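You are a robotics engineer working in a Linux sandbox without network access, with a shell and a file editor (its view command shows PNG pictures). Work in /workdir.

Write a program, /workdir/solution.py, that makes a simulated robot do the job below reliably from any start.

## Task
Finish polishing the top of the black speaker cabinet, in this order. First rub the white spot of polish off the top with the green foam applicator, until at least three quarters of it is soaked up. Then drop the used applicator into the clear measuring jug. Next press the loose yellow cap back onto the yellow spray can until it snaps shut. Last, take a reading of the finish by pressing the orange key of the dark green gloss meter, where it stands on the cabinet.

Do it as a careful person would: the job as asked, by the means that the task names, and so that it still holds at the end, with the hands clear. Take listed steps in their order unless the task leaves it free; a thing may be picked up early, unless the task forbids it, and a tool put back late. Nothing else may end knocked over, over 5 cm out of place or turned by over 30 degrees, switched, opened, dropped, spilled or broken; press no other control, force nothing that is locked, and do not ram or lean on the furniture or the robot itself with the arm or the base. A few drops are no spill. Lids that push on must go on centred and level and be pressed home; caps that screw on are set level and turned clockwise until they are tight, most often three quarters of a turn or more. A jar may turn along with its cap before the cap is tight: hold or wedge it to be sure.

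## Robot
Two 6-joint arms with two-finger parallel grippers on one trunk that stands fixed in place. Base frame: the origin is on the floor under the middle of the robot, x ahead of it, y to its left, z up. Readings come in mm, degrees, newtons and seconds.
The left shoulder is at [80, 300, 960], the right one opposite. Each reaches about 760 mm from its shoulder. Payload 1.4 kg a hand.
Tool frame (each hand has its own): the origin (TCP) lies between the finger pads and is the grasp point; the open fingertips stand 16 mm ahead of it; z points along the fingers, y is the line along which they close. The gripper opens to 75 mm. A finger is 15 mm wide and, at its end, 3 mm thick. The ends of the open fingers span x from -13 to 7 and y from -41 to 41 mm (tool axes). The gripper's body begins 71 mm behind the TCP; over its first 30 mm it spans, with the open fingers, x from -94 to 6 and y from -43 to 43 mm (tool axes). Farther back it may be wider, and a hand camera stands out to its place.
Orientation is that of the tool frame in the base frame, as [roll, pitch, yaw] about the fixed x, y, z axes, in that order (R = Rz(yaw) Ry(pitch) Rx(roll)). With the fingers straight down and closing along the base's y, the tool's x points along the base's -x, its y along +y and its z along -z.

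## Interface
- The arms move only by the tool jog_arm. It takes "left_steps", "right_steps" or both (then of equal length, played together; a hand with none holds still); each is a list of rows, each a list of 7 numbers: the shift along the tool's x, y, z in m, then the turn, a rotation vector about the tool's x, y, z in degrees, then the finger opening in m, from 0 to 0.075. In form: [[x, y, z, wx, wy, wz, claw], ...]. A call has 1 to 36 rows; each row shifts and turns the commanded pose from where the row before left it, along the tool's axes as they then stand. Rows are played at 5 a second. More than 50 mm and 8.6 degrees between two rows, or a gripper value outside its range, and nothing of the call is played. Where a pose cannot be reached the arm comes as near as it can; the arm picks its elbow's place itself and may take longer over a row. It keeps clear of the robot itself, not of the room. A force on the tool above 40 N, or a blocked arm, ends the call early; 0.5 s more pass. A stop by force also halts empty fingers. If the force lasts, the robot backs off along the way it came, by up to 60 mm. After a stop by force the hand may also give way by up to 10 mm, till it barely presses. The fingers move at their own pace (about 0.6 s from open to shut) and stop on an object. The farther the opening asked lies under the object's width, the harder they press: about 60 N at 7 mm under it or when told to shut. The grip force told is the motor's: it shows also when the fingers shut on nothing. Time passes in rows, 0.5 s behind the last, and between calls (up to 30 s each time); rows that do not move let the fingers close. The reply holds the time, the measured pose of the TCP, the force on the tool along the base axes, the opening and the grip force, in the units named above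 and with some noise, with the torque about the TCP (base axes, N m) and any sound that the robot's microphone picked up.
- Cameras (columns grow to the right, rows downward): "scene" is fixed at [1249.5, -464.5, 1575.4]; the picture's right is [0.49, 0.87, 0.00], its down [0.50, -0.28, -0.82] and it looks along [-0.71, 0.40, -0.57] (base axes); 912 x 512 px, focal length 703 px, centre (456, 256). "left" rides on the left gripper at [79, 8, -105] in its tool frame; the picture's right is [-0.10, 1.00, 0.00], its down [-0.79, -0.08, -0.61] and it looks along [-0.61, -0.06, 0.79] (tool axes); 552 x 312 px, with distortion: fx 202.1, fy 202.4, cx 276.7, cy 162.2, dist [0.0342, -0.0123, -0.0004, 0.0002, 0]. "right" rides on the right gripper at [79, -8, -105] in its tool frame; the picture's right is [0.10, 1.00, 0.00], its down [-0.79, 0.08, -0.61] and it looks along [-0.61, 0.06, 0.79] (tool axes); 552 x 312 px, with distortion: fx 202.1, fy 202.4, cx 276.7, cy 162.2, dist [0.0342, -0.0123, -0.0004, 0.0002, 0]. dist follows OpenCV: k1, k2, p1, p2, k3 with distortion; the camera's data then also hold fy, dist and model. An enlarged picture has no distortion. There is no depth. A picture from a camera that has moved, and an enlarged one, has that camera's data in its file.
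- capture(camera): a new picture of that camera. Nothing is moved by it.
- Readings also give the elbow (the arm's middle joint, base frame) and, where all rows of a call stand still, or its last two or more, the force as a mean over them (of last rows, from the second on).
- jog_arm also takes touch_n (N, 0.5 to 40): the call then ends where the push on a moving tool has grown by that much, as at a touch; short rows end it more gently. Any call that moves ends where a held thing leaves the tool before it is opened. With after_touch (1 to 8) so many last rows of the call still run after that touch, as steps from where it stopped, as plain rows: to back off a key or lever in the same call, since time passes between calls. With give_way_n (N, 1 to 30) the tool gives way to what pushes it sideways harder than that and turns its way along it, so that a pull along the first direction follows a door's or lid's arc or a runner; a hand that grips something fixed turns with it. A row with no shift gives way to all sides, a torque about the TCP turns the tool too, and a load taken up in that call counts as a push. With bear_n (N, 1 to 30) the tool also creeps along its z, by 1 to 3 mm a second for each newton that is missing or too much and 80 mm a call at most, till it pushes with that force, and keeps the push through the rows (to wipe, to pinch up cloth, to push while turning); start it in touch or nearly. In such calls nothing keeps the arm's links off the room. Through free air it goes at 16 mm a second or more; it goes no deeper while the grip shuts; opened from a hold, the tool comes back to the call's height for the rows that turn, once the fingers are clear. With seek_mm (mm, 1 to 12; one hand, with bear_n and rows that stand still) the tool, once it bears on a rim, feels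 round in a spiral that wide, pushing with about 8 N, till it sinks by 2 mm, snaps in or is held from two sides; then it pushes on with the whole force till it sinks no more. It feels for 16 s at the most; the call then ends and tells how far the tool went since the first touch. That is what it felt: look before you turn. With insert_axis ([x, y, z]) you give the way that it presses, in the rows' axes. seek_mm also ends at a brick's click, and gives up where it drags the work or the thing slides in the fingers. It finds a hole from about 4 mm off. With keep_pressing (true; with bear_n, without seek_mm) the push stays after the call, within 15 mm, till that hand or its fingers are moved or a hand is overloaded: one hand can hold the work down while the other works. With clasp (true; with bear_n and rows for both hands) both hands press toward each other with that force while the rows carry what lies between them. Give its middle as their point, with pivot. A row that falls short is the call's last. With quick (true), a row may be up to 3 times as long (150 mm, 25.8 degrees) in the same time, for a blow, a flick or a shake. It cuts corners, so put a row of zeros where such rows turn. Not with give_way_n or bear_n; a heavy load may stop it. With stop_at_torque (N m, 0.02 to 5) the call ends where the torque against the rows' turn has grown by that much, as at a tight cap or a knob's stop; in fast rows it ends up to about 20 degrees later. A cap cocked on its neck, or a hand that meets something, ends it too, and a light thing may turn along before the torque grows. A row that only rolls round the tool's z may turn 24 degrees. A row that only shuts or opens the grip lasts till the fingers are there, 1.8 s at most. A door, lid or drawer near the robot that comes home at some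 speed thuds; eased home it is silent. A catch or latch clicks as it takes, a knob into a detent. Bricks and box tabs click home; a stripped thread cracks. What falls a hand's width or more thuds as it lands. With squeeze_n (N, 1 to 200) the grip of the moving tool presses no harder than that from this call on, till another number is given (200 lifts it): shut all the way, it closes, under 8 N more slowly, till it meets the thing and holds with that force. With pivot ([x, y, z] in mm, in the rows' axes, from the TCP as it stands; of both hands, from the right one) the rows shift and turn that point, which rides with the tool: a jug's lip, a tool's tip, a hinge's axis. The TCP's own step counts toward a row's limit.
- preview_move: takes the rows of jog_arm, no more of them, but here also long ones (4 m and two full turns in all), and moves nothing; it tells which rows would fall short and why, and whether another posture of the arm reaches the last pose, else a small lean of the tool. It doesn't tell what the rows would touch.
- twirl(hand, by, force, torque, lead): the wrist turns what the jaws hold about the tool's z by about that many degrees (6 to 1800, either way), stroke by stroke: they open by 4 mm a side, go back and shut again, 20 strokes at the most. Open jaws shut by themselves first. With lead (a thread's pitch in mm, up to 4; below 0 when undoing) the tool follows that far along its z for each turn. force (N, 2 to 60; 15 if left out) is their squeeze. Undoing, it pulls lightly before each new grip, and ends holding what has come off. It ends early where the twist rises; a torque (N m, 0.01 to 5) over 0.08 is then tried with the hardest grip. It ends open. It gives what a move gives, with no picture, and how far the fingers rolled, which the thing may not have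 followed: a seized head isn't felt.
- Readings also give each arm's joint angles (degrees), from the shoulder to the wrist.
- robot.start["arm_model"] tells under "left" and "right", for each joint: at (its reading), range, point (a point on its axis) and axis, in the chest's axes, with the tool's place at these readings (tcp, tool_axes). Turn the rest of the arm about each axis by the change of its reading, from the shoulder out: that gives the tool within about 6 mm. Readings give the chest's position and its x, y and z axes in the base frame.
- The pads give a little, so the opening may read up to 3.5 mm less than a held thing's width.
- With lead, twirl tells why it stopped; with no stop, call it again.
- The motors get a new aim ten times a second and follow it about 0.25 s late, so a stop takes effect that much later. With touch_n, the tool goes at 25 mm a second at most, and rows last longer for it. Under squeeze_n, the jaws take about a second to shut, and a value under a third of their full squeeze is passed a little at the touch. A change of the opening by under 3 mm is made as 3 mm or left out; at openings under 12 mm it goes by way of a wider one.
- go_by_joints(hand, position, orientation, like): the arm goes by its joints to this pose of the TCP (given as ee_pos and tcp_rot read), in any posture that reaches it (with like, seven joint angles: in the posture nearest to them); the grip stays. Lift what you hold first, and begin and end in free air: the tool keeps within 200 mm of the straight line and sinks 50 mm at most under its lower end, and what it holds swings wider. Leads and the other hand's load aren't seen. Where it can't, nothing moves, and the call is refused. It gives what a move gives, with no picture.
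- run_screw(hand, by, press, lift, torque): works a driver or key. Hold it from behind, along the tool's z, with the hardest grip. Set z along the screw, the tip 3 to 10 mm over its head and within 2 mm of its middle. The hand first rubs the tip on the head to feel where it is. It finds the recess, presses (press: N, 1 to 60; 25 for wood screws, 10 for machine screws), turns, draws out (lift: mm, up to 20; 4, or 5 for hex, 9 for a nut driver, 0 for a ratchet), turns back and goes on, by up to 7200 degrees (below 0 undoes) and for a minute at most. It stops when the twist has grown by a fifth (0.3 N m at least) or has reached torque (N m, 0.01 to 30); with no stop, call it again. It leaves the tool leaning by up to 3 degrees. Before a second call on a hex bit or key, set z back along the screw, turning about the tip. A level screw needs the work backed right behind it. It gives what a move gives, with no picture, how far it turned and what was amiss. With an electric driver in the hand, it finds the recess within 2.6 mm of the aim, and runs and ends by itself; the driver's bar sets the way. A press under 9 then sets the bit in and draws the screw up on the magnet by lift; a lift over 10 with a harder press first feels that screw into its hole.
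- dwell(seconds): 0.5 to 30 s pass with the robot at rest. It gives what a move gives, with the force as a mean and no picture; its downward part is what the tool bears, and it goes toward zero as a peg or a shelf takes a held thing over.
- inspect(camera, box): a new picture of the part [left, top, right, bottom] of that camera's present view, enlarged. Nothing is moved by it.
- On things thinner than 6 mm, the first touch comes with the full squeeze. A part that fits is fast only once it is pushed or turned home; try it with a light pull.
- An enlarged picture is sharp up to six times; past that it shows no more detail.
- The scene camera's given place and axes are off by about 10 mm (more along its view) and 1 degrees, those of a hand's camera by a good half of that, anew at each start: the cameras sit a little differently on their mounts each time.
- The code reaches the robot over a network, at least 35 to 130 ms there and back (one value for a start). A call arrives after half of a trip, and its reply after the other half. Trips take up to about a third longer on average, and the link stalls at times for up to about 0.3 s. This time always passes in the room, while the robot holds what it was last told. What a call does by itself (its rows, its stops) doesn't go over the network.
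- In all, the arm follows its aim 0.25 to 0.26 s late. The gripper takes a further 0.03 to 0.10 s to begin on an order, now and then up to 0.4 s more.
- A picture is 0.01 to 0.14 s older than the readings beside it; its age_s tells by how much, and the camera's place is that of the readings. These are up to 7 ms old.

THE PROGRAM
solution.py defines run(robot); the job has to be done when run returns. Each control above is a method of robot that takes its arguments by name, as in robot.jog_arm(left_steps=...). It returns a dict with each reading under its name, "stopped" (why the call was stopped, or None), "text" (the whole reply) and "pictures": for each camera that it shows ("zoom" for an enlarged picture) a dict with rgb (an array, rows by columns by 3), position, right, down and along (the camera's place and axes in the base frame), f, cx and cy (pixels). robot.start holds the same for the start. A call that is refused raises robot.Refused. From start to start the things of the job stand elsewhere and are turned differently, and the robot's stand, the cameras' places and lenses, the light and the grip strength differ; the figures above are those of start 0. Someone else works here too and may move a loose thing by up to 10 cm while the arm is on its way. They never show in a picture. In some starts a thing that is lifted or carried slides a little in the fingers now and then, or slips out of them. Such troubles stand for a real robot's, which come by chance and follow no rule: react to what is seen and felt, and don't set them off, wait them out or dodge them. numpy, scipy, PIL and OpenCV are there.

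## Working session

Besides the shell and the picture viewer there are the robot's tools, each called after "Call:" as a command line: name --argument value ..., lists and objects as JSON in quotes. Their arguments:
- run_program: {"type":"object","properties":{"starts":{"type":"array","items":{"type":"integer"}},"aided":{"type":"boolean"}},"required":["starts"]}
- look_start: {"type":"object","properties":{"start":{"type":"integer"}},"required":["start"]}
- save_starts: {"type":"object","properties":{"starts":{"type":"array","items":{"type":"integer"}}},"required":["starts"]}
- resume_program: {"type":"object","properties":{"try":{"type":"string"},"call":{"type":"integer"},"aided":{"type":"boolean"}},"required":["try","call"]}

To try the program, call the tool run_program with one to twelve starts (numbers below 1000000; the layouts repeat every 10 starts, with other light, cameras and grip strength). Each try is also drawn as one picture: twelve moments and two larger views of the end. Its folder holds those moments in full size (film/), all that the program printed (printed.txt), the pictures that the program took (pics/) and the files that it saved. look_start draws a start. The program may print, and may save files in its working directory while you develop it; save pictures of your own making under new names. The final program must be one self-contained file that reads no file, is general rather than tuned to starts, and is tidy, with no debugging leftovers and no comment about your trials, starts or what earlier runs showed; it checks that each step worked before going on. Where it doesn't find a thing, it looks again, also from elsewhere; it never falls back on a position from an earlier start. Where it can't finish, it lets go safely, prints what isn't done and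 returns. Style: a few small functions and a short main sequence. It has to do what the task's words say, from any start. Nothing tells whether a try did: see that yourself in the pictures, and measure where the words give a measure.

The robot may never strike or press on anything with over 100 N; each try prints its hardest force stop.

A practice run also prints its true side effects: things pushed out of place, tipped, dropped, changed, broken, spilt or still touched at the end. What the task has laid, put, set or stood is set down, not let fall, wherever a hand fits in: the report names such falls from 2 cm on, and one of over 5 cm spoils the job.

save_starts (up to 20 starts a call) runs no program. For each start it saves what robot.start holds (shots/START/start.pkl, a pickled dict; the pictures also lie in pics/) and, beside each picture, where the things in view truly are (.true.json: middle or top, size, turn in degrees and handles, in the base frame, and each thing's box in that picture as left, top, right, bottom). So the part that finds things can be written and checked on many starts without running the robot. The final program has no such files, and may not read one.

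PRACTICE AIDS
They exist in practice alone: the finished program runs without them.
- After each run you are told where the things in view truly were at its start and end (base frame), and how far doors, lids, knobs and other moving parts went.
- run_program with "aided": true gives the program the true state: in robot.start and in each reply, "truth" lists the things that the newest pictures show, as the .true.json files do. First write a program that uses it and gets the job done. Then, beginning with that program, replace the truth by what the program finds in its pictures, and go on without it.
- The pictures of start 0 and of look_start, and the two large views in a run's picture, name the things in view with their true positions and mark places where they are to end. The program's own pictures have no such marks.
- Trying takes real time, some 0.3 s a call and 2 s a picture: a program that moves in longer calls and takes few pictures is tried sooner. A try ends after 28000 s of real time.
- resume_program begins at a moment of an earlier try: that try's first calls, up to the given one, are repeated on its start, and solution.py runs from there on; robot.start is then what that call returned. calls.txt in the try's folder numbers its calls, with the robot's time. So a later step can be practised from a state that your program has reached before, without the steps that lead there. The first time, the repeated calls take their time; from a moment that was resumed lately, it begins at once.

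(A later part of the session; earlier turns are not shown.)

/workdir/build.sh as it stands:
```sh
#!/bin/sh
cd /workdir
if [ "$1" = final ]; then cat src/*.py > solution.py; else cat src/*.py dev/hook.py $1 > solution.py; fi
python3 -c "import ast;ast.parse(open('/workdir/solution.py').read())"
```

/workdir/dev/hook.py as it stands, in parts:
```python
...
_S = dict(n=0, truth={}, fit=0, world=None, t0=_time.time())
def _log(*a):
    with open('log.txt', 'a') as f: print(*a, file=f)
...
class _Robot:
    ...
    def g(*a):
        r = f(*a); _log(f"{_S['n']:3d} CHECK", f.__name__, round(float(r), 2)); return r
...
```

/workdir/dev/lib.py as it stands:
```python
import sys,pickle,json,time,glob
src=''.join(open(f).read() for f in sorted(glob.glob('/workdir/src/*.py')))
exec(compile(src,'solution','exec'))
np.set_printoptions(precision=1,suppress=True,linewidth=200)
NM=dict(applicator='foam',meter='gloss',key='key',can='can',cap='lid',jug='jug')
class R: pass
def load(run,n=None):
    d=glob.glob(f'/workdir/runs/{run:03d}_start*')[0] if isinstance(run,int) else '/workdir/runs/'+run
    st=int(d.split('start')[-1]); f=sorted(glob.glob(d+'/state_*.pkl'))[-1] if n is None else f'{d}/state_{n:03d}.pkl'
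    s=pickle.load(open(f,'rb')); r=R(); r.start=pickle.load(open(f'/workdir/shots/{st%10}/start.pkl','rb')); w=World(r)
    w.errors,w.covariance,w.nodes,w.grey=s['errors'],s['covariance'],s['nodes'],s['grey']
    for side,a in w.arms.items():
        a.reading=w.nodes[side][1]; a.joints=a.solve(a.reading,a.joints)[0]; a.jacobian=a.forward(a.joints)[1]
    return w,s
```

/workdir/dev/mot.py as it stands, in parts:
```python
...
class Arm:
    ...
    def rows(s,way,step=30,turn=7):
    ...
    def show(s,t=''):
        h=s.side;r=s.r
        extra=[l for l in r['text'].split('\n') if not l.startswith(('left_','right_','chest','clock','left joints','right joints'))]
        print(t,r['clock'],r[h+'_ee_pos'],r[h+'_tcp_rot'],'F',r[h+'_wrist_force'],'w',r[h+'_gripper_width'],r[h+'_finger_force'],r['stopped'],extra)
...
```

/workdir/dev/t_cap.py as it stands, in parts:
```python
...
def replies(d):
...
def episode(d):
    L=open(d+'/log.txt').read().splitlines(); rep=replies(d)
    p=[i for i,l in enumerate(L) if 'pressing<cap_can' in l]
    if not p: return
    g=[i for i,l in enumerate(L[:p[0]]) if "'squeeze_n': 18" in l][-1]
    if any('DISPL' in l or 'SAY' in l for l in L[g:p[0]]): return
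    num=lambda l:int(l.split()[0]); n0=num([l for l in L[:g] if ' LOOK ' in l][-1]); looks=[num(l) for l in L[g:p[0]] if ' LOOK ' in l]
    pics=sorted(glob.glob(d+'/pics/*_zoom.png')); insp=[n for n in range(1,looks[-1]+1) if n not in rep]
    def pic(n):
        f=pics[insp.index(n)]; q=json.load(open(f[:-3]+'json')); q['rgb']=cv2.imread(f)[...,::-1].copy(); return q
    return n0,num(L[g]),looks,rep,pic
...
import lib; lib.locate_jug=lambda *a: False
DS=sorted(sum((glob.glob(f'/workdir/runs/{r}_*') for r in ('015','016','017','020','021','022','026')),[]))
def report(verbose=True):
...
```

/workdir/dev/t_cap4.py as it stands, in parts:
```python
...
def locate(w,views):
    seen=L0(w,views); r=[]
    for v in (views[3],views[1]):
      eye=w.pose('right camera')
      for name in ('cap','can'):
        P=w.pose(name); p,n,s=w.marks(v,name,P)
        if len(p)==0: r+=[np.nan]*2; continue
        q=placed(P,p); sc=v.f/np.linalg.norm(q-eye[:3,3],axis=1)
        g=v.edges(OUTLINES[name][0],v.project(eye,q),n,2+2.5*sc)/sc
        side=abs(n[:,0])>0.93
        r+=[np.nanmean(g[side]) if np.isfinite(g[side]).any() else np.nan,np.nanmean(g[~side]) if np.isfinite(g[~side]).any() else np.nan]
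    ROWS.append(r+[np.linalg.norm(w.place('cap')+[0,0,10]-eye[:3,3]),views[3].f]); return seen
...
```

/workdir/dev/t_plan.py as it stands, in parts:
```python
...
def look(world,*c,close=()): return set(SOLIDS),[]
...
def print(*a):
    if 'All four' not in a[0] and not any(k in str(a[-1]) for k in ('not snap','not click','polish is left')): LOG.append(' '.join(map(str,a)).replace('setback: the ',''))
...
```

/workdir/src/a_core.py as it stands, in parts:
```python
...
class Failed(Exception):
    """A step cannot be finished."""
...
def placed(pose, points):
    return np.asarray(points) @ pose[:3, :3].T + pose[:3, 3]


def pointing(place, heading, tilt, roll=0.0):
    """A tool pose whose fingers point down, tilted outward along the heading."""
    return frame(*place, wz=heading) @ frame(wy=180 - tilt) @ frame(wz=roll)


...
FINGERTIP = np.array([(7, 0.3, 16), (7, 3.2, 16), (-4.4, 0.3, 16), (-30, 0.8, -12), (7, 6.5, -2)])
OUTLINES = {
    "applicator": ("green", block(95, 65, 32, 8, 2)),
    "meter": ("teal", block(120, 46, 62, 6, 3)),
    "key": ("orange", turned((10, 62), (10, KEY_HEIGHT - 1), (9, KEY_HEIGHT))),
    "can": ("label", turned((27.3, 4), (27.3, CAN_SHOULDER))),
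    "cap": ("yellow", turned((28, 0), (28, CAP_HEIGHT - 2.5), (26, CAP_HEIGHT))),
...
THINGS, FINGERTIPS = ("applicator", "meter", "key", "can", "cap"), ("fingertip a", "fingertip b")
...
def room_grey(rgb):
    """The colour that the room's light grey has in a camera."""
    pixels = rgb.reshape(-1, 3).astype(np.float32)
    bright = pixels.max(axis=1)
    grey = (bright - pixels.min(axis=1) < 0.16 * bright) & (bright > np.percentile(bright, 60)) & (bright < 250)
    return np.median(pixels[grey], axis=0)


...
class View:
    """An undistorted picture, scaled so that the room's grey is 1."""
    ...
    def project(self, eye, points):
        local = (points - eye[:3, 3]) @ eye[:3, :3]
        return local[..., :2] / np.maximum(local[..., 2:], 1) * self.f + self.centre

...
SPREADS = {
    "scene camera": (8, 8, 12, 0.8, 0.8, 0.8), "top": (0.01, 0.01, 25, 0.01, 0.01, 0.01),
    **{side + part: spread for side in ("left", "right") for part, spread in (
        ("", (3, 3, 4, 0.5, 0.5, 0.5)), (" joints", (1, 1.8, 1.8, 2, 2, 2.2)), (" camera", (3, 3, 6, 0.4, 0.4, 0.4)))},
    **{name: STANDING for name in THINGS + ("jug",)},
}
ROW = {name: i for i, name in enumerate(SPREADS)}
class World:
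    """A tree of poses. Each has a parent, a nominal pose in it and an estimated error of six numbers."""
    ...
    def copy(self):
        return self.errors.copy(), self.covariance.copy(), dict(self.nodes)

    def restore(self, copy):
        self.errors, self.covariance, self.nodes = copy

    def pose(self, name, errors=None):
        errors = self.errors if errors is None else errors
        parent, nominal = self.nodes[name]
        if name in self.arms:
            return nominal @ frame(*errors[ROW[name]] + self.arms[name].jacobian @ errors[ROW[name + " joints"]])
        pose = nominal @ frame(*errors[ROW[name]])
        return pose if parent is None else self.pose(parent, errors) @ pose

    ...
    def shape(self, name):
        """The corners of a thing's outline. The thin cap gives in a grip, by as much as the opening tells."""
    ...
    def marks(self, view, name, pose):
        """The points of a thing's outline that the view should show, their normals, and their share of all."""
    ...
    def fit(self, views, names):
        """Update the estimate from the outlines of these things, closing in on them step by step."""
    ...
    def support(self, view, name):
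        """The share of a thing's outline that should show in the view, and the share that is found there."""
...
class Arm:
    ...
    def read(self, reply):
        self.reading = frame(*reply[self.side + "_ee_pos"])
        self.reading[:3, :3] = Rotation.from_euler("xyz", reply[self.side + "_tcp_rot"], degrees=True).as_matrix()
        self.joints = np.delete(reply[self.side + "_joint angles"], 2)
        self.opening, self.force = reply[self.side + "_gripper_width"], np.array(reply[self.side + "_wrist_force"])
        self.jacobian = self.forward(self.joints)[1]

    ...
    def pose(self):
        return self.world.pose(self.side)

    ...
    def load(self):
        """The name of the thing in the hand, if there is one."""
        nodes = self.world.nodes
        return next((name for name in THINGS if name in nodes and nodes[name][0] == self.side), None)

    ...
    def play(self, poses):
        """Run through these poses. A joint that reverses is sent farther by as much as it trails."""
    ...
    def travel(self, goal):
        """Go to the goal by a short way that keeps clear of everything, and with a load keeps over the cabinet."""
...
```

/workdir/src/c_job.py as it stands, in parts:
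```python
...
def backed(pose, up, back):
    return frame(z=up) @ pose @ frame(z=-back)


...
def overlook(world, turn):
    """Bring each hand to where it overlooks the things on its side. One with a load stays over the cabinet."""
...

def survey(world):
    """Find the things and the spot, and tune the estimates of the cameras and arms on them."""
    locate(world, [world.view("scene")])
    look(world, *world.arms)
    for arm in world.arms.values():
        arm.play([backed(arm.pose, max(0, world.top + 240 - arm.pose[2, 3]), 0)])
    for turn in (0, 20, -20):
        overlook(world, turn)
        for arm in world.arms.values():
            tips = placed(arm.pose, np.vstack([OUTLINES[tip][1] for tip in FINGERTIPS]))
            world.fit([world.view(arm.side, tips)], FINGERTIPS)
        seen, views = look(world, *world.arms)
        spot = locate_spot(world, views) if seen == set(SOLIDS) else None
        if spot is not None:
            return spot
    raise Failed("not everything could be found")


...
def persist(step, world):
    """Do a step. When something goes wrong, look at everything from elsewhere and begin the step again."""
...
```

View /workdir/dev/a.jpg

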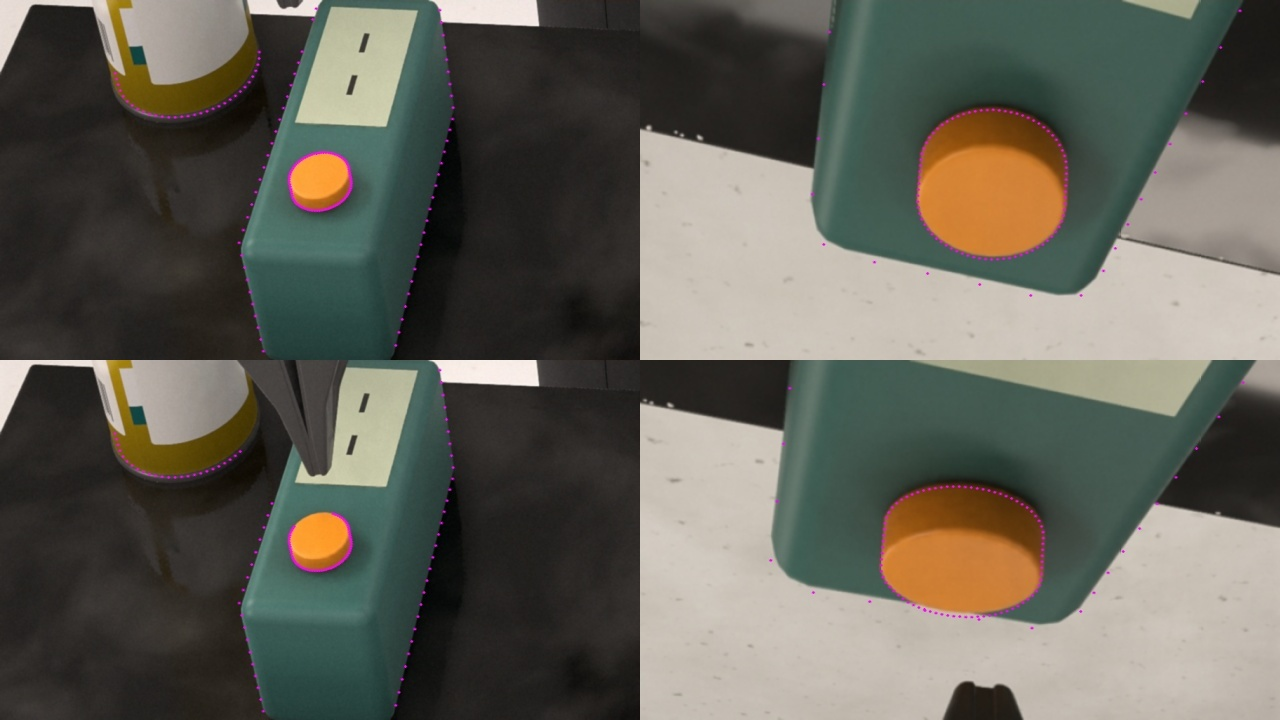

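```bash
cd /workdir/dev; cat > v_tip.py <<'E'
from t_cap import *
d='/workdir/runs/'+sys.argv[1]; rep=replies(d); rows=[]
for n in map(int,sys.argv[2:]):
    w,s=load(sys.argv[1],n)
    for side,arm in w.arms.items(): arm.read(rep[max(m for m in rep if m<n)])
    pics=sorted(glob.glob(d+'/pics/*_zoom.png')); insp=[k for k in range(1,n+1) if k not in rep]
    print(n,{k:np.round(w.errors[ROW[k]],1).tolist() for k in ('right','right joints','right camera')}, w.arms['right'].joints)
    print(np.sqrt(np.diag(w.covariance)).reshape(-1,6)[ROW['right camera']])
    ims=[]
    for k,c in ((n-1,'scene'),(n-2,'right')):
        f=pics[insp.index(k)]; q=json.load(open(f[:-3]+'json')); q['rgb']=cv2.imread(f)[...,::-1].copy(); v=View(c,q,w.grey[c]); im=cv2.imread(f); kk=800/im.shape[1]; im=cv2.resize(im,(800,450))
        a=w.arms['right']
        for sg in (1,-1):
            P=placed(a.pose,(FINGERTIP+[0,a.opening/2,0])*[1,sg,1]); u=v.project(w.pose(c+' camera'),P)*kk
            cv2.polylines(im,[cv2.convexHull((u*8).astype(np.int32))],True,(255,0,255),1,cv2.LINE_AA,3)
        ims.append(im)
    rows.append(np.hstack(ims))
cv2.imwrite('a.jpg',np.vstack(rows))
E
python3 v_tip.py 032_start622351 146 158; grep -n "LOOK" ../runs/032_start622351/log.txt | cut -c1-200 | head -8
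```

```text
146 {'right': [-4.1, -0.7, 0.2, 0.5, 0.4, -0.2], 'right joints': [0.2, 0.1, -0.5, -2.1, 2.5, -2.3], 'right camera': [3.7, 4.1, 0.4, -0.2, 0.1, -0.1]} [29.1 47.1 60.6 39.5 99.1 18.9]
[1.  1.  0.8 0.3 0.4 0.3]
158 {'right': [-3.1, -1.1, 0.6, 0.6, 0.2, -0.3], 'right joints': [0.2, 0.2, -0.5, -2.2, 2.5, -2.3], 'right camera': [3.6, 4.1, 0.4, -0.2, 0.1, -0.1]} [29.2 50.8 64.4 32.6 99.1 19.3]
[1.  1.  0.8 0.3 0.4 0.3]
1:  1 LOOK app* 1.00 [-4,3,8] | met* 0.89 [-6,4,9] | key* 1.00 [-7,3,9] | can* 0.84 [-6,6,9] | cap* 1.00 [-7,4,9] | jug* 1 [0,2,9] top 758.7
2:  4 LOOK app 1.00 [7,-3,14] | met 0.85 [3,-3,15] | key 0.92 [2,-4,15] | can 0.94 [1,-2,15] | cap 1.00 [1,-4,15] | jug* 1 [12,-3,15] top 764.8
7: 13 LOOK app 1.00 [6,-5,5] | met 0.80 [5,-5,7] | key 1.00 [4,-5,7] | can 0.88 [4,-5,6] | cap 0.96 [4,-5,6] | jug* 1 [6,-7,6] top 756.4
11: 19 LOOK app 1.00 [7,-6,5] | met 0.86 [5,-6,6] | key 0.97 [5,-6,6] | can 0.91 [4,-5,6] | cap 1.00 [5,-6,6] | jug* 1 [10,-7,6] top 756.0
16: 27 LOOK app 1.00 [6,-6,4] | met 0.92 [5,-6,5] | key 0.96 [4,-6,5] | can 0.91 [4,-5,5] | cap 1.00 [4,-6,5] | jug* 1 [9,-6,5] top 755.3
22: 36 LOOK app 0.94 [5,-5,3] | met 0.86 [5,-6,6] | key 0.99 [4,-6,6] | can 0.91 [4,-5,6] | cap 1.00 [4,-6,5] | jug* 1 [9,-6,6] top 755.5
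35: 50 LOOK app 0.99 [4,-5,2] | met 0.85 [5,-6,6] | key 0.99 [4,-6,6] | can 0.91 [4,-5,5] | cap 1.00 [4,-6,5] | jug* 1 [8,-5,5] top 755.4
37: 57 LOOK app 0.97 [4,-5,2] | met 0.86 [5,-6,6] | key 0.96 [5,-6,6] | can 0.91 [4,-5,6] | cap 1.00 [4,-6,5] | jug* 1 [9,-5,6] top 755.5
```

View /workdir/dev/a.jpg

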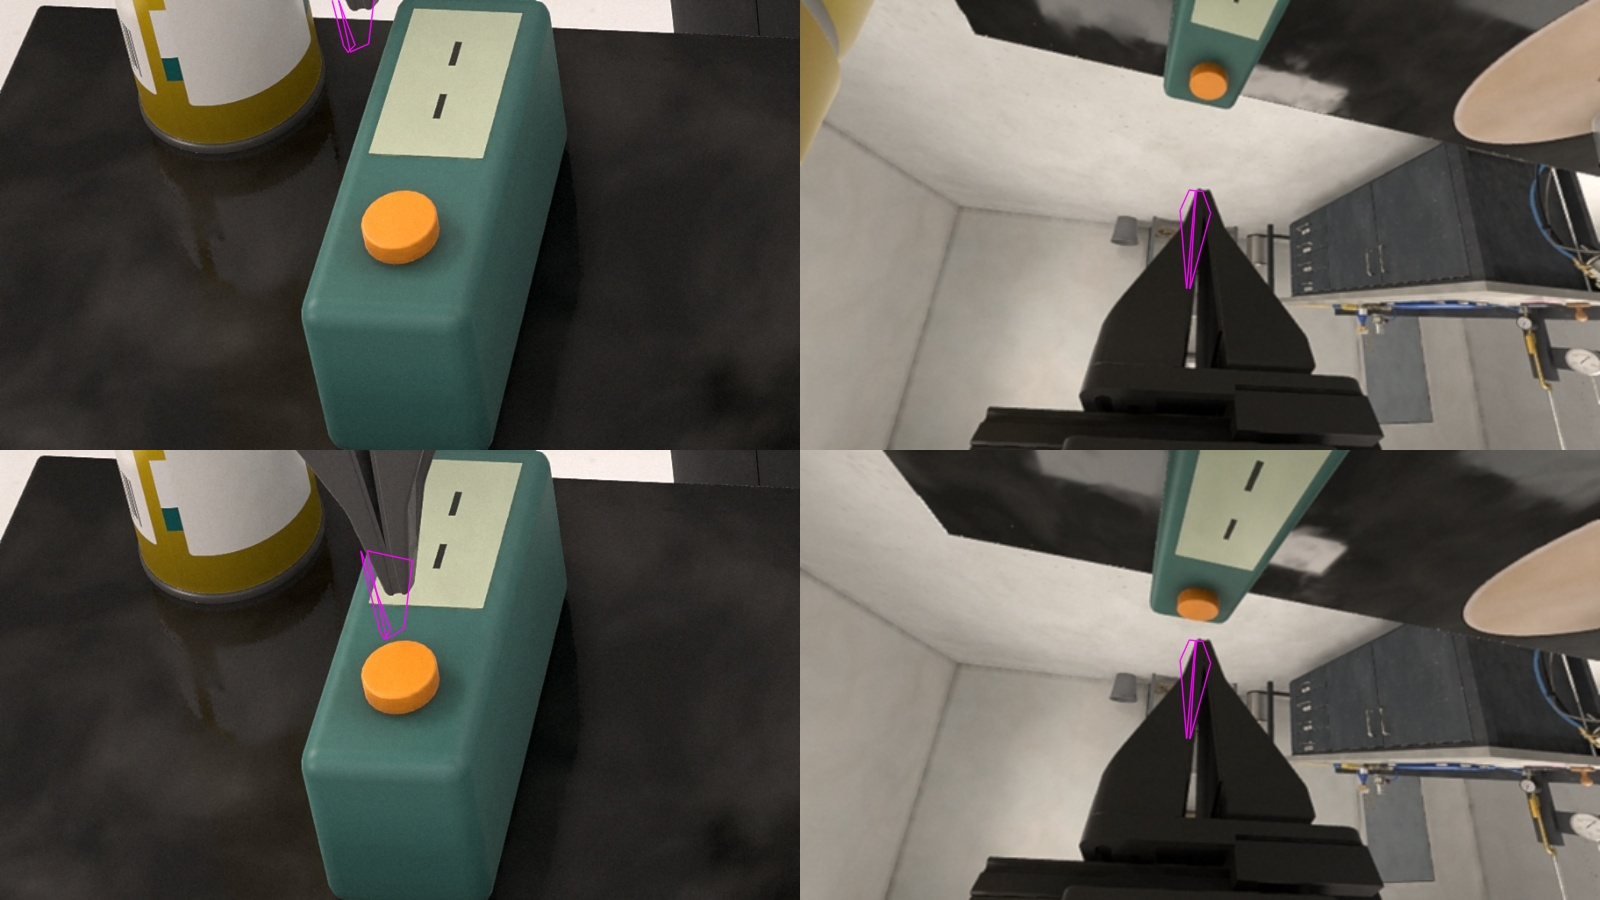

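```bash
cd /workdir/dev; head -8 ../runs/032_start622351/log.txt | cut -c1-120; sed -n 1,14p ../runs/032_start622351/calls.txt; ls ../runs/032_start622351/pics | grep png | head -22 | tr '\n' ' '; cat > t_tips.py <<'E'
import sys,os
os.environ['OMP_NUM_THREADS']='1'; os.environ['OPENBLAS_NUM_THREADS']='1'
import lib
from lib import *
def tip_pictures(d):
    """the two fingertip zooms of a run, with the nominal camera pose in the tool frame"""
    calls=[l.split()[-1] for l in open(d+'/calls.txt') if l[0].isdigit()]
    k=[i for i in range(len(calls)) if calls[i]=='inspect'][4:6]
    pics=sorted(glob.glob(d+'/pics/*_zoom.png'))[4:6]; out=[]
    for f in pics:
        q=json.load(open(f[:-3]+'json')); q['rgb']=cv2.imread(f)[...,::-1].copy(); out.append(q)
    return out
def world_for(d):
    st=int(d.split('start')[-1]); r=R(); r.start=pickle.load(open(f'/workdir/shots/{st%10}/start.pkl','rb')); w=World(r)
    for c in ('left','right'):
        f=sorted(glob.glob(d+f'/pics/*_{c}.png'))[0]; w.grey[c]=room_grey(cv2.imread(f)[...,::-1])
    return w
def draw(w,v,im):
    im=cv2.resize(im[...,::-1],(600,338)).copy(); kk=600/v.size[0]
    for t in FINGERTIPS:
        p,_,_=w.marks(v,t,w.pose(v.camera))
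        for u in v.project(w.pose(v.camera+' camera'),placed(w.pose(v.camera),p))*kk: cv2.circle(im,tuple(int(c) for c in (u-.5)*8),8,(255,0,255),-1,cv2.LINE_AA,3)
    return im
if __name__=='__main__':
    d='/workdir/runs/'+sys.argv[1]; w=world_for(d); ims=[]
    for c,q in zip(('left','right'),tip_pictures(d)):
        v=View(c,q,w.grey[c]); a=draw(w,v,q['rgb']); w.fit([v],FINGERTIPS); print(c,w.errors[ROW[c+' camera']],[w.support(v,t) for t in FINGERTIPS])
        ims.append(np.hstack([a,draw(w,v,q['rgb']),cv2.resize(np.dstack([v.masks['dark']*np.uint8(255)]*3),(600,338))]))
    cv2.imwrite('a.jpg',np.vstack(ims))
E
python3 t_tips.py 032_start622351
```

```text
  1 LOOK app* 1.00 [-4,3,8] | met* 0.89 [-6,4,9] | key* 1.00 [-7,3,9] | can* 0.84 [-6,6,9] | cap* 1.00 [-7,4,9] | jug* 1
  4 LOOK app 1.00 [7,-3,14] | met 0.85 [3,-3,15] | key 0.92 [2,-4,15] | can 0.94 [1,-2,15] | cap 1.00 [1,-4,15] | jug* 1
  5 t=5 jog l n=6 survey  pos=[ 397.2  302.  1002.6] F=[-7.6  0.  -3.2] w=75.0 g=0.2  
  6 t=6 jog r n=6 survey  pos=[ 396.2 -302.4  996.8] F=[-5.  -0.3 -2.9] w=75.0 g=0.1  
  7 t=9 jog l n=6 follow<travel<stand_back  pos=[ 382.2  286.8 1012.3] F=[3.8 0.2 2.8] w=75.0 g=0.1  
  8 t=12 jog r n=9 follow<travel<stand_back  pos=[ 385.1 -155.  1003.4] F=[5.  1.3 2.2] w=75.0 g=0.1  
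 13 LOOK app 1.00 [6,-5,5] | met 0.80 [5,-5,7] | key 1.00 [4,-5,7] | can 0.88 [4,-5,6] | cap 0.96 [4,-5,6] | jug* 1 [6,-
 13 SPOT [546.1  74.5] [39.  40.5] 1314.0
1 0.2 s inspect
2 1.7 s inspect
3 1.9 s inspect
4 2.0 s inspect
5 4.6 s jog_arm
6 6.4 s jog_arm
7 8.7 s jog_arm
8 11.5 s jog_arm
9 11.7 s inspect
10 11.8 s inspect
11 12.0 s inspect
12 12.1 s inspect
13 12.3 s inspect
14 14.5 s jog_arm
000_left.png 000_right.png 000_scene.png 001_zoom.png 002_zoom.png 003_zoom.png 004_zoom.png 011_zoom.png 012_zoom.png 013_zoom.png 014_zoom.png 015_zoom.png 019_zoom.png 020_zoom.png 021_zoom.png 022_zoom.png 028_zoom.png 029_zoom.png 030_zoom.png 031_zoom.png 038_zoom.png 039_zoom.png left [  0.5 -11.7  -7.9   0.5  -0.   -0.1] [(np.float64(1.0), np.float64(0.7125)), (np.float64(1.0), np.float64(0.6625))]
right [ 4.   4.1 -0.1 -0.2  0.2 -0. ] [(np.float64(1.0), np.float64(0.125)), (np.float64(1.0), np.float64(0.6125))]
```

View /workdir/dev/a.jpg

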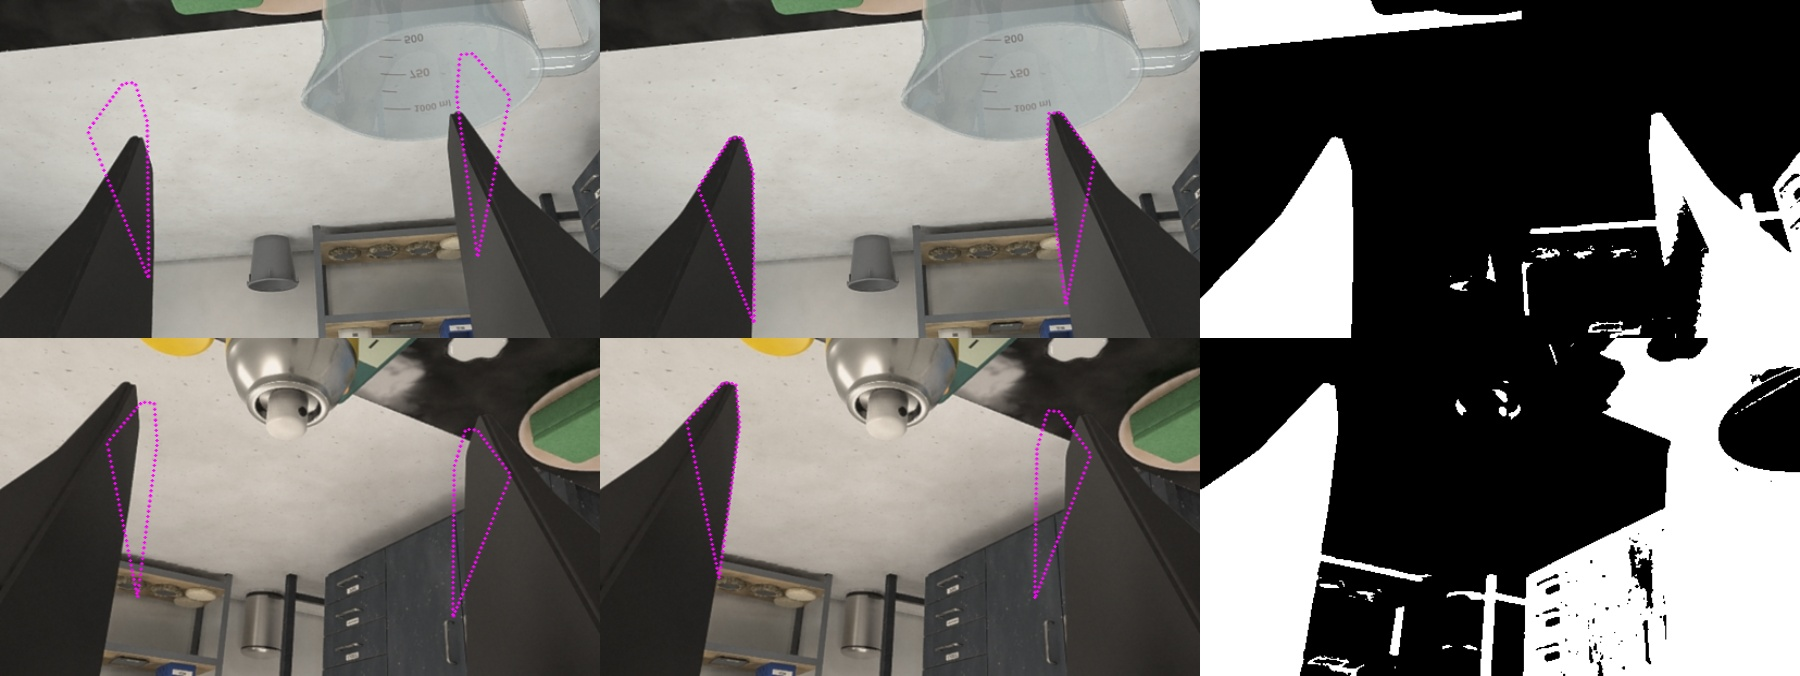

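```bash
cd /workdir/dev; cat > t_tips2.py <<'E'
from t_tips import *
ds=sorted(sum((glob.glob(f'/workdir/runs/{r}_*') for r in ('018','019','023','025','030','031')),[]))
rows=[]
for d in ds[int(sys.argv[1])::2]:
    w=world_for(d); r=[]
    for c,q in zip(('left','right'),tip_pictures(d)):
        v=View(c,q,w.grey[c]); w.fit([v],FINGERTIPS); r+=[w.support(v,t)[1] for t in FINGERTIPS]+[w.errors[ROW[c+' camera'],2],np.sqrt(np.diag(w.covariance))[6*ROW[c+' camera']+2]]
    rows.append(r)
    if min(r[0],r[1],r[4],r[5])<0.45: print(d[14:],np.round(r,2).tolist())
np.set_printoptions(precision=2,suppress=True); print(len(rows)); print(np.percentile(rows,[0,10,50,90,100],axis=0))
E
python3 t_tips2.py 0 > o1.txt 2>&1 & python3 t_tips2.py 1 > o2.txt 2>&1; wait; cat o1.txt o2.txt
```

```text
018_start101 [0.68, 0.65, -2.4, 0.49, 0.39, 0.65, -6.83, 0.59]
018_start607 [0.66, 0.65, -8.98, 0.53, 0.4, 0.62, -4.5, 0.59]
018_start809 [0.91, 0.64, -3.63, 0.49, 0.44, 0.66, -1.46, 0.55]
019_start345677 [0.65, 0.64, -14.64, 0.58, 0.39, 0.62, -10.3, 0.63]
023_start103007 [0.61, 0.65, -10.6, 0.55, 0.24, 0.62, 4.9, 0.61]
023_start123319 [0.78, 0.65, -0.99, 0.45, 0.26, 0.64, -1.29, 0.64]
023_start41421 [0.51, 0.65, -0.11, 0.5, 0.32, 0.64, -7.24, 0.62]
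025_start311864 [0.62, 0.65, 7.65, 0.46, 0.44, 0.62, -2.06, 0.58]
031_start600138 [0.61, 0.64, 7.95, 0.47, 0.34, 0.64, 3.59, 0.57]
031_start622351 [0.7, 0.66, -7.8, 0.5, 0.15, 0.61, -0.08, 0.85]
031_start666795 [0.75, 0.64, 3.81, 0.47, 0.42, 0.64, 3.27, 0.53]
031_start688917 [0.69, 0.64, -3.08, 0.5, 0.06, 0.64, 1.48, 1.28]
031_start710139 [0.61, 0.6, 3.49, 0.5, 0.38, 0.59, 7.77, 0.54]
36
[[  0.51   0.53 -15.37   0.45   0.06   0.56 -14.76   0.48]
 [  0.61   0.62 -12.21   0.47   0.29   0.62  -8.94   0.49]
 [  0.62   0.65  -2.56   0.5    0.48   0.64  -0.38   0.55]
 [  0.77   0.65   4.12   0.55   0.62   0.65   5.8    0.63]
 [  0.91   0.66   7.95   0.58   0.64   0.66   7.77   1.28]]
019_start789015 [0.12, 0.65, -0.5, 1.05, 0.52, 0.65, 3.56, 0.53]
019_start90914 [0.8, 0.64, -4.95, 0.49, 0.38, 0.65, -0.21, 0.59]
023_start133464 [0.61, 0.64, -9.23, 0.54, 0.28, 0.62, 5.22, 0.63]
025_start281831 [0.61, 0.65, -4.82, 0.5, 0.41, 0.64, -5.18, 0.58]
025_start341897 [0.66, 0.64, 4.26, 0.48, 0.39, 0.62, 4.2, 0.54]
030_start410021 [0.61, 0.64, -11.06, 0.54, 0.3, 0.61, -9.7, 0.69]
030_start450065 [0.61, 0.65, 4.8, 0.48, 0.36, 0.65, -9.73, 0.61]
030_start470087 [0.65, 0.65, 6.81, 0.47, 0.26, 0.61, 3.63, 0.61]
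36
[[  0.12   0.59 -14.29   0.42   0.26   0.6  -12.7    0.46]
 [  0.6    0.64  -9.99   0.46   0.37   0.61  -9.38   0.5 ]
 [  0.62   0.64   0.86   0.49   0.51   0.65  -0.36   0.54]
 [  0.79   0.65   8.68   0.54   0.62   0.65   6.08   0.61]
 [  0.84   0.65  14.11   1.05   0.65   0.65  10.58   0.69]]
```

```bash
cd /workdir; python3 - <<'E'
s=open('src/c_job.py').read()
old=s[s.index('def survey(world):'):s.index('        seen, views = look(world, *world.arms)')]
new='''def tune_hand_camera(world, arm):
    """Find where a hand's camera sits from its view of the fingertips, turning till their background is light."""
    arm.play([backed(arm.pose, max(0, world.top + 290 - arm.pose[2, 3]), 0)])
    for tilt, heading in product((25, 35), (0, -20, 20, -40, 40)):
        arm.travel(pointing((*arm.tool[:2, 3], world.top + 290), heading, tilt))
        tips = placed(arm.pose, np.vstack([OUTLINES[tip][1] for tip in FINGERTIPS]))
        view, before = world.view(arm.side, tips), world.copy()
        world.fit([view], FINGERTIPS)
        if all(world.support(view, tip)[1] > 0.45 for tip in FINGERTIPS):
            return
        world.restore(before)
    raise Failed(f"the {arm.side} fingertips are not to be seen")


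def survey(world):
    """Find the things and the spot, and tune the estimates of the cameras and arms on them."""
    locate(world, [world.view("scene")])
    look(world, *world.arms)
    for arm in world.arms.values():
        tune_hand_camera(world, arm)
    for turn in (0, 20, -20):
        overlook(world, turn)
'''
s=s.replace(old,new)
open('src/c_job.py','w').write(s)
E
sed -n '/^def survey/,/^def see/p' src/c_job.py; sed -n '/    def view(self/,/    def corners/p' src/a_core.py
cat > dev/probe_tips.py <<'E'


# probe: stop after the survey, logging the fingertips' support at every attitude
def _tips(world):
    spot = persist(survey, world)
    _log('CAM', {c: np.round(world.errors[ROW[c + ' camera']], 1).tolist() for c in world.arms})
_support0 = World.support
def _support(self, view, name):
    r = _support0(self, view, name)
    if name in FINGERTIPS: _log(f"{_S['n']:3d} TIP", view.camera, name, round(r[1], 2), round(self.errors[ROW[view.camera + ' camera'], 2], 1))
    return r
World.support = _support
_run0 = lambda robot: _tips(World(robot))
E
./build.sh dev/probe_tips.py
```

```text
def survey(world):
    """Find the things and the spot, and tune the estimates of the cameras and arms on them."""
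    locate(world, [world.view("scene")])
    look(world, *world.arms)
    for arm in world.arms.values():
        tune_hand_camera(world, arm)
    for turn in (0, 20, -20):
        overlook(world, turn)
        seen, views = look(world, *world.arms)
        spot = locate_spot(world, views) if seen == set(SOLIDS) else None
        if spot is not None:
            return spot
    raise Failed("not everything could be found")


def see(world, arm, *names):
    def view(self, camera, points=(), margin=15):
        """A new picture, enlarged on these points if there are any."""
        whole = View(camera, self.start[camera], self.grey[camera])
        low, high = np.zeros(2), whole.size
        if len(points):
            eye = self.pose(camera + " camera")
            pixels = whole.project(eye, points).clip(0, whole.size)
            half = (np.ptp(pixels, axis=0) / 2 + margin * whole.f / np.linalg.norm(points.mean(axis=0) - eye[:3, 3]))
            half = whole.size * np.clip((half / whole.size).max(), 0.1, 0.5)
            middle = np.clip((pixels.min(axis=0) + pixels.max(axis=0)) / 2, half, whole.size - half)
            low, high = middle - half, middle + half
        reply = self.call("inspect", camera=camera, box=[int(round(v)) for v in (*low, *high)])
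        return View(camera, reply["pictures"]["zoom"], self.grey[camera])

    def corners(self, *names):
```

Call:
run_program --starts '[622351,688917,789015,103007,600138,345677]' --aided true

```text
start 622351: the program ran to its end; ended at 22 s after 16 calls; force stops 0; side effects: none; picture: runs/033_start622351/film.png
truly, at the start (base frame, mm): green foam applicator middle [540.0, 220.0, 767.0]; measuring jug middle [540.0, 365.0, 823.0], turned 90.0 degrees; furniture polish can middle [466.0, -117.0, 847.0], turned -106.0 degrees; orange meter key middle [573.0, -30.0, 816.0], slid to -0.0 (shut 0.0, open 3.0); masking disc middle [542.0, 271.0, 747.0], turned 90.0 degrees; masking disc middle [543.0, 478.0, 747.0], turned 127.0 degrees; lid middle [600.0, -140.0, 776.0], turned 90.0 degrees; gloss meter middle [540.0, -30.0, 781.0], turned 90.0 degrees; masked speaker cabinet middle [542.0, 355.0, 584.0], turned 90.0 degrees; masking disc middle [543.0, 684.0, 747.0], turned 164.0 degrees
truly, at the end (base frame, mm): green foam applicator middle [540.0, 220.0, 767.0]; measuring jug middle [540.0, 365.0, 823.0], turned 90.0 degrees; furniture polish can middle [466.0, -117.0, 847.0], turned -106.0 degrees; orange meter key middle [573.0, -30.0, 816.0], slid to -0.0 (shut 0.0, open 3.0); gloss meter middle [540.0, -30.0, 781.0], turned 90.0 degrees; lid middle [600.0, -140.0, 776.0], turned 90.0 degrees; masking disc middle [542.0, 271.0, 747.0], turned 90.0 degrees; masking disc middle [543.0, 478.0, 747.0], turned 127.0 degrees
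truly, parts that move: orange meter key slides from 0 (shut) to 3 (open) mm: -0 at the start, -0 to -0 on the way, -0 at the end

start 688917: the program ran to its end; ended at 21 s after 16 calls; force stops 0; side effects: none; picture: runs/033_start688917/film.png
truly, at the start (base frame, mm): green foam applicator middle [540.0, 220.0, 767.0]; measuring jug middle [540.0, 365.0, 823.0], turned 90.0 degrees; furniture polish can middle [480.0, -104.0, 847.0], turned -8.0 degrees; orange meter key middle [573.0, -30.0, 816.0], slid to -0.0 (shut 0.0, open 3.0); masking disc middle [542.0, 271.0, 747.0], turned 90.0 degrees; masking disc middle [543.0, 478.0, 747.0], turned 127.0 degrees; lid middle [600.0, -140.0, 776.0], turned 90.0 degrees; gloss meter middle [540.0, -30.0, 781.0], turned 90.0 degrees; masked speaker cabinet middle [542.0, 355.0, 584.0], turned 90.0 degrees; masking disc middle [543.0, 684.0, 747.0], turned 164.0 degrees
truly, at the end (base frame, mm): green foam applicator middle [540.0, 220.0, 767.0]; measuring jug middle [540.0, 365.0, 823.0], turned 90.0 degrees; furniture polish can middle [480.0, -104.0, 847.0], turned -8.0 degrees; orange meter key middle [573.0, -30.0, 816.0], slid to -0.0 (shut 0.0, open 3.0); gloss meter middle [540.0, -30.0, 781.0], turned 90.0 degrees; lid middle [600.0, -140.0, 776.0], turned 90.0 degrees; masking disc middle [542.0, 271.0, 747.0], turned 90.0 degrees; masking disc middle [543.0, 478.0, 747.0], turned 127.0 degrees
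truly, parts that move: orange meter key slides from 0 (shut) to 3 (open) mm: -0 at the start, -0 to -0 on the way, -0 at the end

start 789015: the program ran to its end; ended at 23 s after 18 calls; force stops 0; side effects: none; picture: runs/033_start789015/film.png
truly, at the start (base frame, mm): green foam applicator middle [540.0, 170.0, 767.0]; measuring jug middle [540.0, 315.0, 823.0], turned 90.0 degrees; furniture polish can middle [504.0, -184.0, 847.0], turned -32.0 degrees; orange meter key middle [573.0, -80.0, 816.0], slid to -0.0 (shut 0.0, open 3.0); masking disc middle [542.0, 221.0, 747.0], turned 90.0 degrees; masking disc middle [543.0, 428.0, 747.0], turned 127.0 degrees; lid middle [600.0, -190.0, 776.0], turned 90.0 degrees; gloss meter middle [540.0, -80.0, 781.0], turned 90.0 degrees; masked speaker cabinet middle [542.0, 305.0, 584.0], turned 90.0 degrees; masking disc middle [543.0, 634.0, 747.0], turned 164.0 degrees
truly, at the end (base frame, mm): green foam applicator middle [540.0, 170.0, 767.0]; measuring jug middle [540.0, 315.0, 823.0], turned 90.0 degrees; furniture polish can middle [504.0, -184.0, 847.0], turned -32.0 degrees; orange meter key middle [573.0, -80.0, 816.0], slid to -0.0 (shut 0.0, open 3.0); gloss meter middle [540.0, -80.0, 781.0], turned 90.0 degrees; lid middle [600.0, -190.0, 776.0], turned 90.0 degrees; masking disc middle [542.0, 221.0, 747.0], turned 90.0 degrees; masking disc middle [543.0, 428.0, 747.0], turned 127.0 degrees
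truly, parts that move: orange meter key slides from 0 (shut) to 3 (open) mm: -0 at the start, -0 to -0 on the way, -0 at the end

start 103007: the program ran to its end; ended at 21 s after 16 calls; force stops 0; side effects: none; picture: runs/033_start103007/film.png
truly, at the start (base frame, mm): green foam applicator middle [540.0, 220.0, 767.0]; measuring jug middle [540.0, 365.0, 823.0], turned 90.0 degrees; furniture polish can middle [480.0, -104.0, 847.0], turned -8.0 degrees; orange meter key middle [573.0, -30.0, 816.0], slid to -0.0 (shut 0.0, open 3.0); masking disc middle [542.0, 271.0, 747.0], turned 90.0 degrees; masking disc middle [543.0, 478.0, 747.0], turned 127.0 degrees; lid middle [600.0, -140.0, 776.0], turned 90.0 degrees; gloss meter middle [540.0, -30.0, 781.0], turned 90.0 degrees; masked speaker cabinet middle [542.0, 355.0, 584.0], turned 90.0 degrees; masking disc middle [543.0, 684.0, 747.0], turned 164.0 degrees
truly, at the end (base frame, mm): green foam applicator middle [540.0, 220.0, 767.0]; measuring jug middle [540.0, 365.0, 823.0], turned 90.0 degrees; furniture polish can middle [480.0, -104.0, 847.0], turned -8.0 degrees; orange meter key middle [573.0, -30.0, 816.0], slid to -0.0 (shut 0.0, open 3.0); gloss meter middle [540.0, -30.0, 781.0], turned 90.0 degrees; lid middle [600.0, -140.0, 776.0], turned 90.0 degrees; masking disc middle [542.0, 271.0, 747.0], turned 90.0 degrees; masking disc middle [543.0, 478.0, 747.0], turned 127.0 degrees
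truly, parts that move: orange meter key slides from 0 (shut) to 3 (open) mm: -0 at the start, -0 to -0 on the way, -0 at the end

start 600138: the program ran to its end; ended at 21 s after 16 calls; force stops 0; side effects: none; picture: runs/033_start600138/film.png
truly, at the start (base frame, mm): green foam applicator middle [590.0, 170.0, 767.0]; measuring jug middle [590.0, 315.0, 823.0], turned 90.0 degrees; furniture polish can middle [537.0, -201.0, 847.0], turned 145.0 degrees; orange meter key middle [623.0, -80.0, 816.0], slid to -0.0 (shut 0.0, open 3.0); masking disc middle [592.0, 221.0, 747.0], turned 90.0 degrees; masking disc middle [593.0, 428.0, 747.0], turned 127.0 degrees; lid middle [650.0, -190.0, 776.0], turned 90.0 degrees; gloss meter middle [590.0, -80.0, 781.0], turned 90.0 degrees; masked speaker cabinet middle [592.0, 305.0, 584.0], turned 90.0 degrees; masking disc middle [593.0, 634.0, 747.0], turned 164.0 degrees
truly, at the end (base frame, mm): green foam applicator middle [590.0, 170.0, 767.0]; measuring jug middle [590.0, 315.0, 823.0], turned 90.0 degrees; furniture polish can middle [537.0, -201.0, 847.0], turned 145.0 degrees; orange meter key middle [623.0, -80.0, 816.0], slid to -0.0 (shut 0.0, open 3.0); gloss meter middle [590.0, -80.0, 781.0], turned 90.0 degrees; lid middle [650.0, -190.0, 776.0], turned 90.0 degrees; masking disc middle [592.0, 221.0, 747.0], turned 90.0 degrees; masking disc middle [593.0, 428.0, 747.0], turned 127.0 degrees
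truly, parts that move: orange meter key slides from 0 (shut) to 3 (open) mm: -0 at the start, -0 to -0 on the way, -0 at the end

start 345677: the program ran to its end; ended at 20 s after 16 calls; force stops 0; side effects: none; picture: runs/033_start345677/film.png
truly, at the start (base frame, mm): green foam applicator middle [540.0, 220.0, 767.0]; measuring jug middle [540.0, 365.0, 823.0], turned 90.0 degrees; furniture polish can middle [480.0, -104.0, 847.0], turned -8.0 degrees; orange meter key middle [573.0, -30.0, 816.0], slid to -0.0 (shut 0.0, open 3.0); masking disc middle [542.0, 271.0, 747.0], turned 90.0 degrees; masking disc middle [543.0, 478.0, 747.0], turned 127.0 degrees; lid middle [600.0, -140.0, 776.0], turned 90.0 degrees; gloss meter middle [540.0, -30.0, 781.0], turned 90.0 degrees; masked speaker cabinet middle [542.0, 355.0, 584.0], turned 90.0 degrees; masking disc middle [543.0, 684.0, 747.0], turned 164.0 degrees
truly, at the end (base frame, mm): green foam applicator middle [540.0, 220.0, 767.0]; measuring jug middle [540.0, 365.0, 823.0], turned 90.0 degrees; furniture polish can middle [480.0, -104.0, 847.0], turned -8.0 degrees; orange meter key middle [573.0, -30.0, 816.0], slid to -0.0 (shut 0.0, open 3.0); gloss meter middle [540.0, -30.0, 781.0], turned 90.0 degrees; lid middle [600.0, -140.0, 776.0], turned 90.0 degrees; masking disc middle [542.0, 271.0, 747.0], turned 90.0 degrees; masking disc middle [543.0, 478.0, 747.0], turned 127.0 degrees
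truly, parts that move: orange meter key slides from 0 (shut) to 3 (open) mm: -0 at the start, -0 to -0 on the way, -0 at the end
```

```bash
cd /workdir; for d in runs/033_*; do echo $d; grep "TIP\|SAY\|SPOT" $d/log.txt | sed 's/fingertip//' | tr '\n' ';'; echo; grep LOOK $d/log.txt | tail -1 | cut -c1-190; done
```

```text
runs/033_start103007
  7 TIP left  a 0.62 -10.8;  7 TIP left  b 0.65 -10.8; 10 TIP right  a 0.65 4.6; 10 TIP right  b 0.64 4.6; 15 SPOT [542.6  75.5] [37.5 40.5] 1260.0;
 15 LOOK app 1.00 [0,-4,5] | met 0.79 [2,-4,6] | key 0.88 [2,-3,6] | can 0.88 [3,-5,6] | cap 0.94 [3,-4,6] | jug* 1 [-4,-6,6] top 755.9
runs/033_start345677
  7 TIP left  a 0.62 -16.6;  7 TIP left  b 0.64 -16.6; 10 TIP right  a 0.61 -10.3; 10 TIP right  b 0.66 -10.3; 15 SPOT [544.6  74.3] [40.5 40.5] 1307.25;
 15 LOOK app 1.00 [3,-6,7] | met 0.79 [4,-5,8] | key* 0.56 [4,-5,8] | can 0.86 [4,-5,7] | cap 0.93 [4,-4,7] | jug* 1 [1,-9,8] top 757.6
runs/033_start600138
  7 TIP left  a 0.64 8.0;  7 TIP left  b 0.64 8.0; 10 TIP right  a 0.61 3.9; 10 TIP right  b 0.62 3.9; 15 SPOT [586.7  24.2] [39. 42.] 1309.5;
 15 LOOK app 1.00 [-3,-6,1] | met 0.80 [-6,-5,3] | key 0.98 [-6,-6,3] | can 0.88 [-7,-5,2] | cap 0.95 [-6,-6,2] | jug* 1 [-3,-7,3] top 752.5
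runs/033_start622351
  7 TIP left  a 0.72 -4.9;  7 TIP left  b 0.66 -4.9; 10 TIP right  a 0.64 13.3; 10 TIP right  b 0.64 13.3; 15 SPOT [546.1  74.2] [39.  40.5] 1320.75;
 15 LOOK app 1.00 [6,-6,5] | met 0.81 [5,-6,7] | key 0.97 [4,-6,7] | can 0.89 [4,-5,6] | cap 0.96 [4,-6,6] | jug* 1 [6,-6,6] top 756.4
runs/033_start688917
  7 TIP left  a 0.64 -3.3;  7 TIP left  b 0.64 -3.3; 10 TIP right  a 0.65 -10.6; 10 TIP right  b 0.64 -10.6; 15 SPOT [544.   71.3] [39.  40.5] 1280.25;
 15 LOOK app 1.00 [4,-8,7] | met 0.78 [3,-8,8] | key 0.97 [2,-7,8] | can 0.87 [3,-8,8] | cap 0.95 [3,-9,8] | jug* 1 [2,-11,8] top 757.9
runs/033_start789015
  7 TIP left  a 0.19 0.3;  9 TIP left  a 0.64 -13.4;  9 TIP left  b 0.65 -13.4; 12 TIP right  a 0.55 4.8; 12 TIP right  b 0.64 4.8; 17 SPOT [527.   28.5] [39. 42.] 1293.75;
 17 LOOK app 1.00 [-14,-2,2] | met 0.81 [-14,-1,4] | key 0.88 [-14,-1,4] | can 0.86 [-13,0,3] | cap 0.91 [-13,0,3] | jug* 1 [-15,-4,3] top 753.4
```

```bash
cd /workdir/dev; cat > t_tips3.py <<'E'
from t_tips import *
ds=sorted(sum((glob.glob(f'/workdir/runs/{r}_*') for r in ('018','019','023','025','030','031')),[]))
sp=tuple(map(float,sys.argv[1:4]))+(0.4,0.4,0.4)
for s in ('left','right'): SPREADS[s+' camera']=sp
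rows=[]
for d in ds:
    w=world_for(d)
    for c,q in zip(('left','right'),tip_pictures(d)):
        v=View(c,q,w.grey[c]); w.fit([v],FINGERTIPS); rows.append([min(w.support(v,t)[1] for t in FINGERTIPS),*w.errors[ROW[c+' camera']]])
np.save(f'tips_{sys.argv[1]}.npy',rows); rows=np.array(rows); g=rows[rows[:,0]>0.3]
np.set_printoptions(precision=2,suppress=True); print(len(g),'std',g.std(0),'mean',g.mean(0),'max',abs(g).max(0),(rows[:,0]>0.45).sum())
E
python3 t_tips3.py 3 3 6 > o1.txt 2>&1 & python3 t_tips3.py 5 5 8 > o2.txt 2>&1; wait; cat o1.txt o2.txt; python3 -c "
import numpy as np; np.set_printoptions(precision=2,suppress=True,linewidth=150)
a,b=np.load('tips_3.npy'),np.load('tips_5.npy'); k=abs(a-b)[:,1:4].max(1)>1.5
print(np.c_[np.flatnonzero(k),a[k,:4],b[k,:4]])"
```

```text
136 std [0.08 3.03 3.09 6.49 0.13 0.14 0.14] mean [ 0.57  0.05 -1.41 -1.42  0.07  0.   -0.05] max [ 0.66  9.01 11.72 15.37  0.51  0.39  0.39] 118
137 std [0.08 3.25 3.33 6.53 0.05 0.06 0.14] mean [ 0.57  0.06 -1.54 -1.47  0.04  0.   -0.05] max [ 0.66  9.6  12.6  15.42  0.2   0.15  0.39] 118
[[137.     0.06  -2.7   -6.11   1.48   0.41   0.03  -5.75 -10.58]]
```

```bash
cd /workdir; sed -i 's/(" camera", (3, 3, 6, 0.4, 0.4, 0.4))/(" camera", (4, 4, 7, 0.4, 0.4, 0.4))/' src/a_core.py; grep -n '" camera", (' src/a_core.py; ./build.sh final; cp solution.py final_034.py; awk 'length>120' solution.py
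```

```text
249:        ("", (3, 3, 4, 0.5, 0.5, 0.5)), (" joints", (1, 1.8, 1.8, 2, 2, 2.2)), (" camera", (4, 4, 7, 0.4, 0.4, 0.4)))},
```

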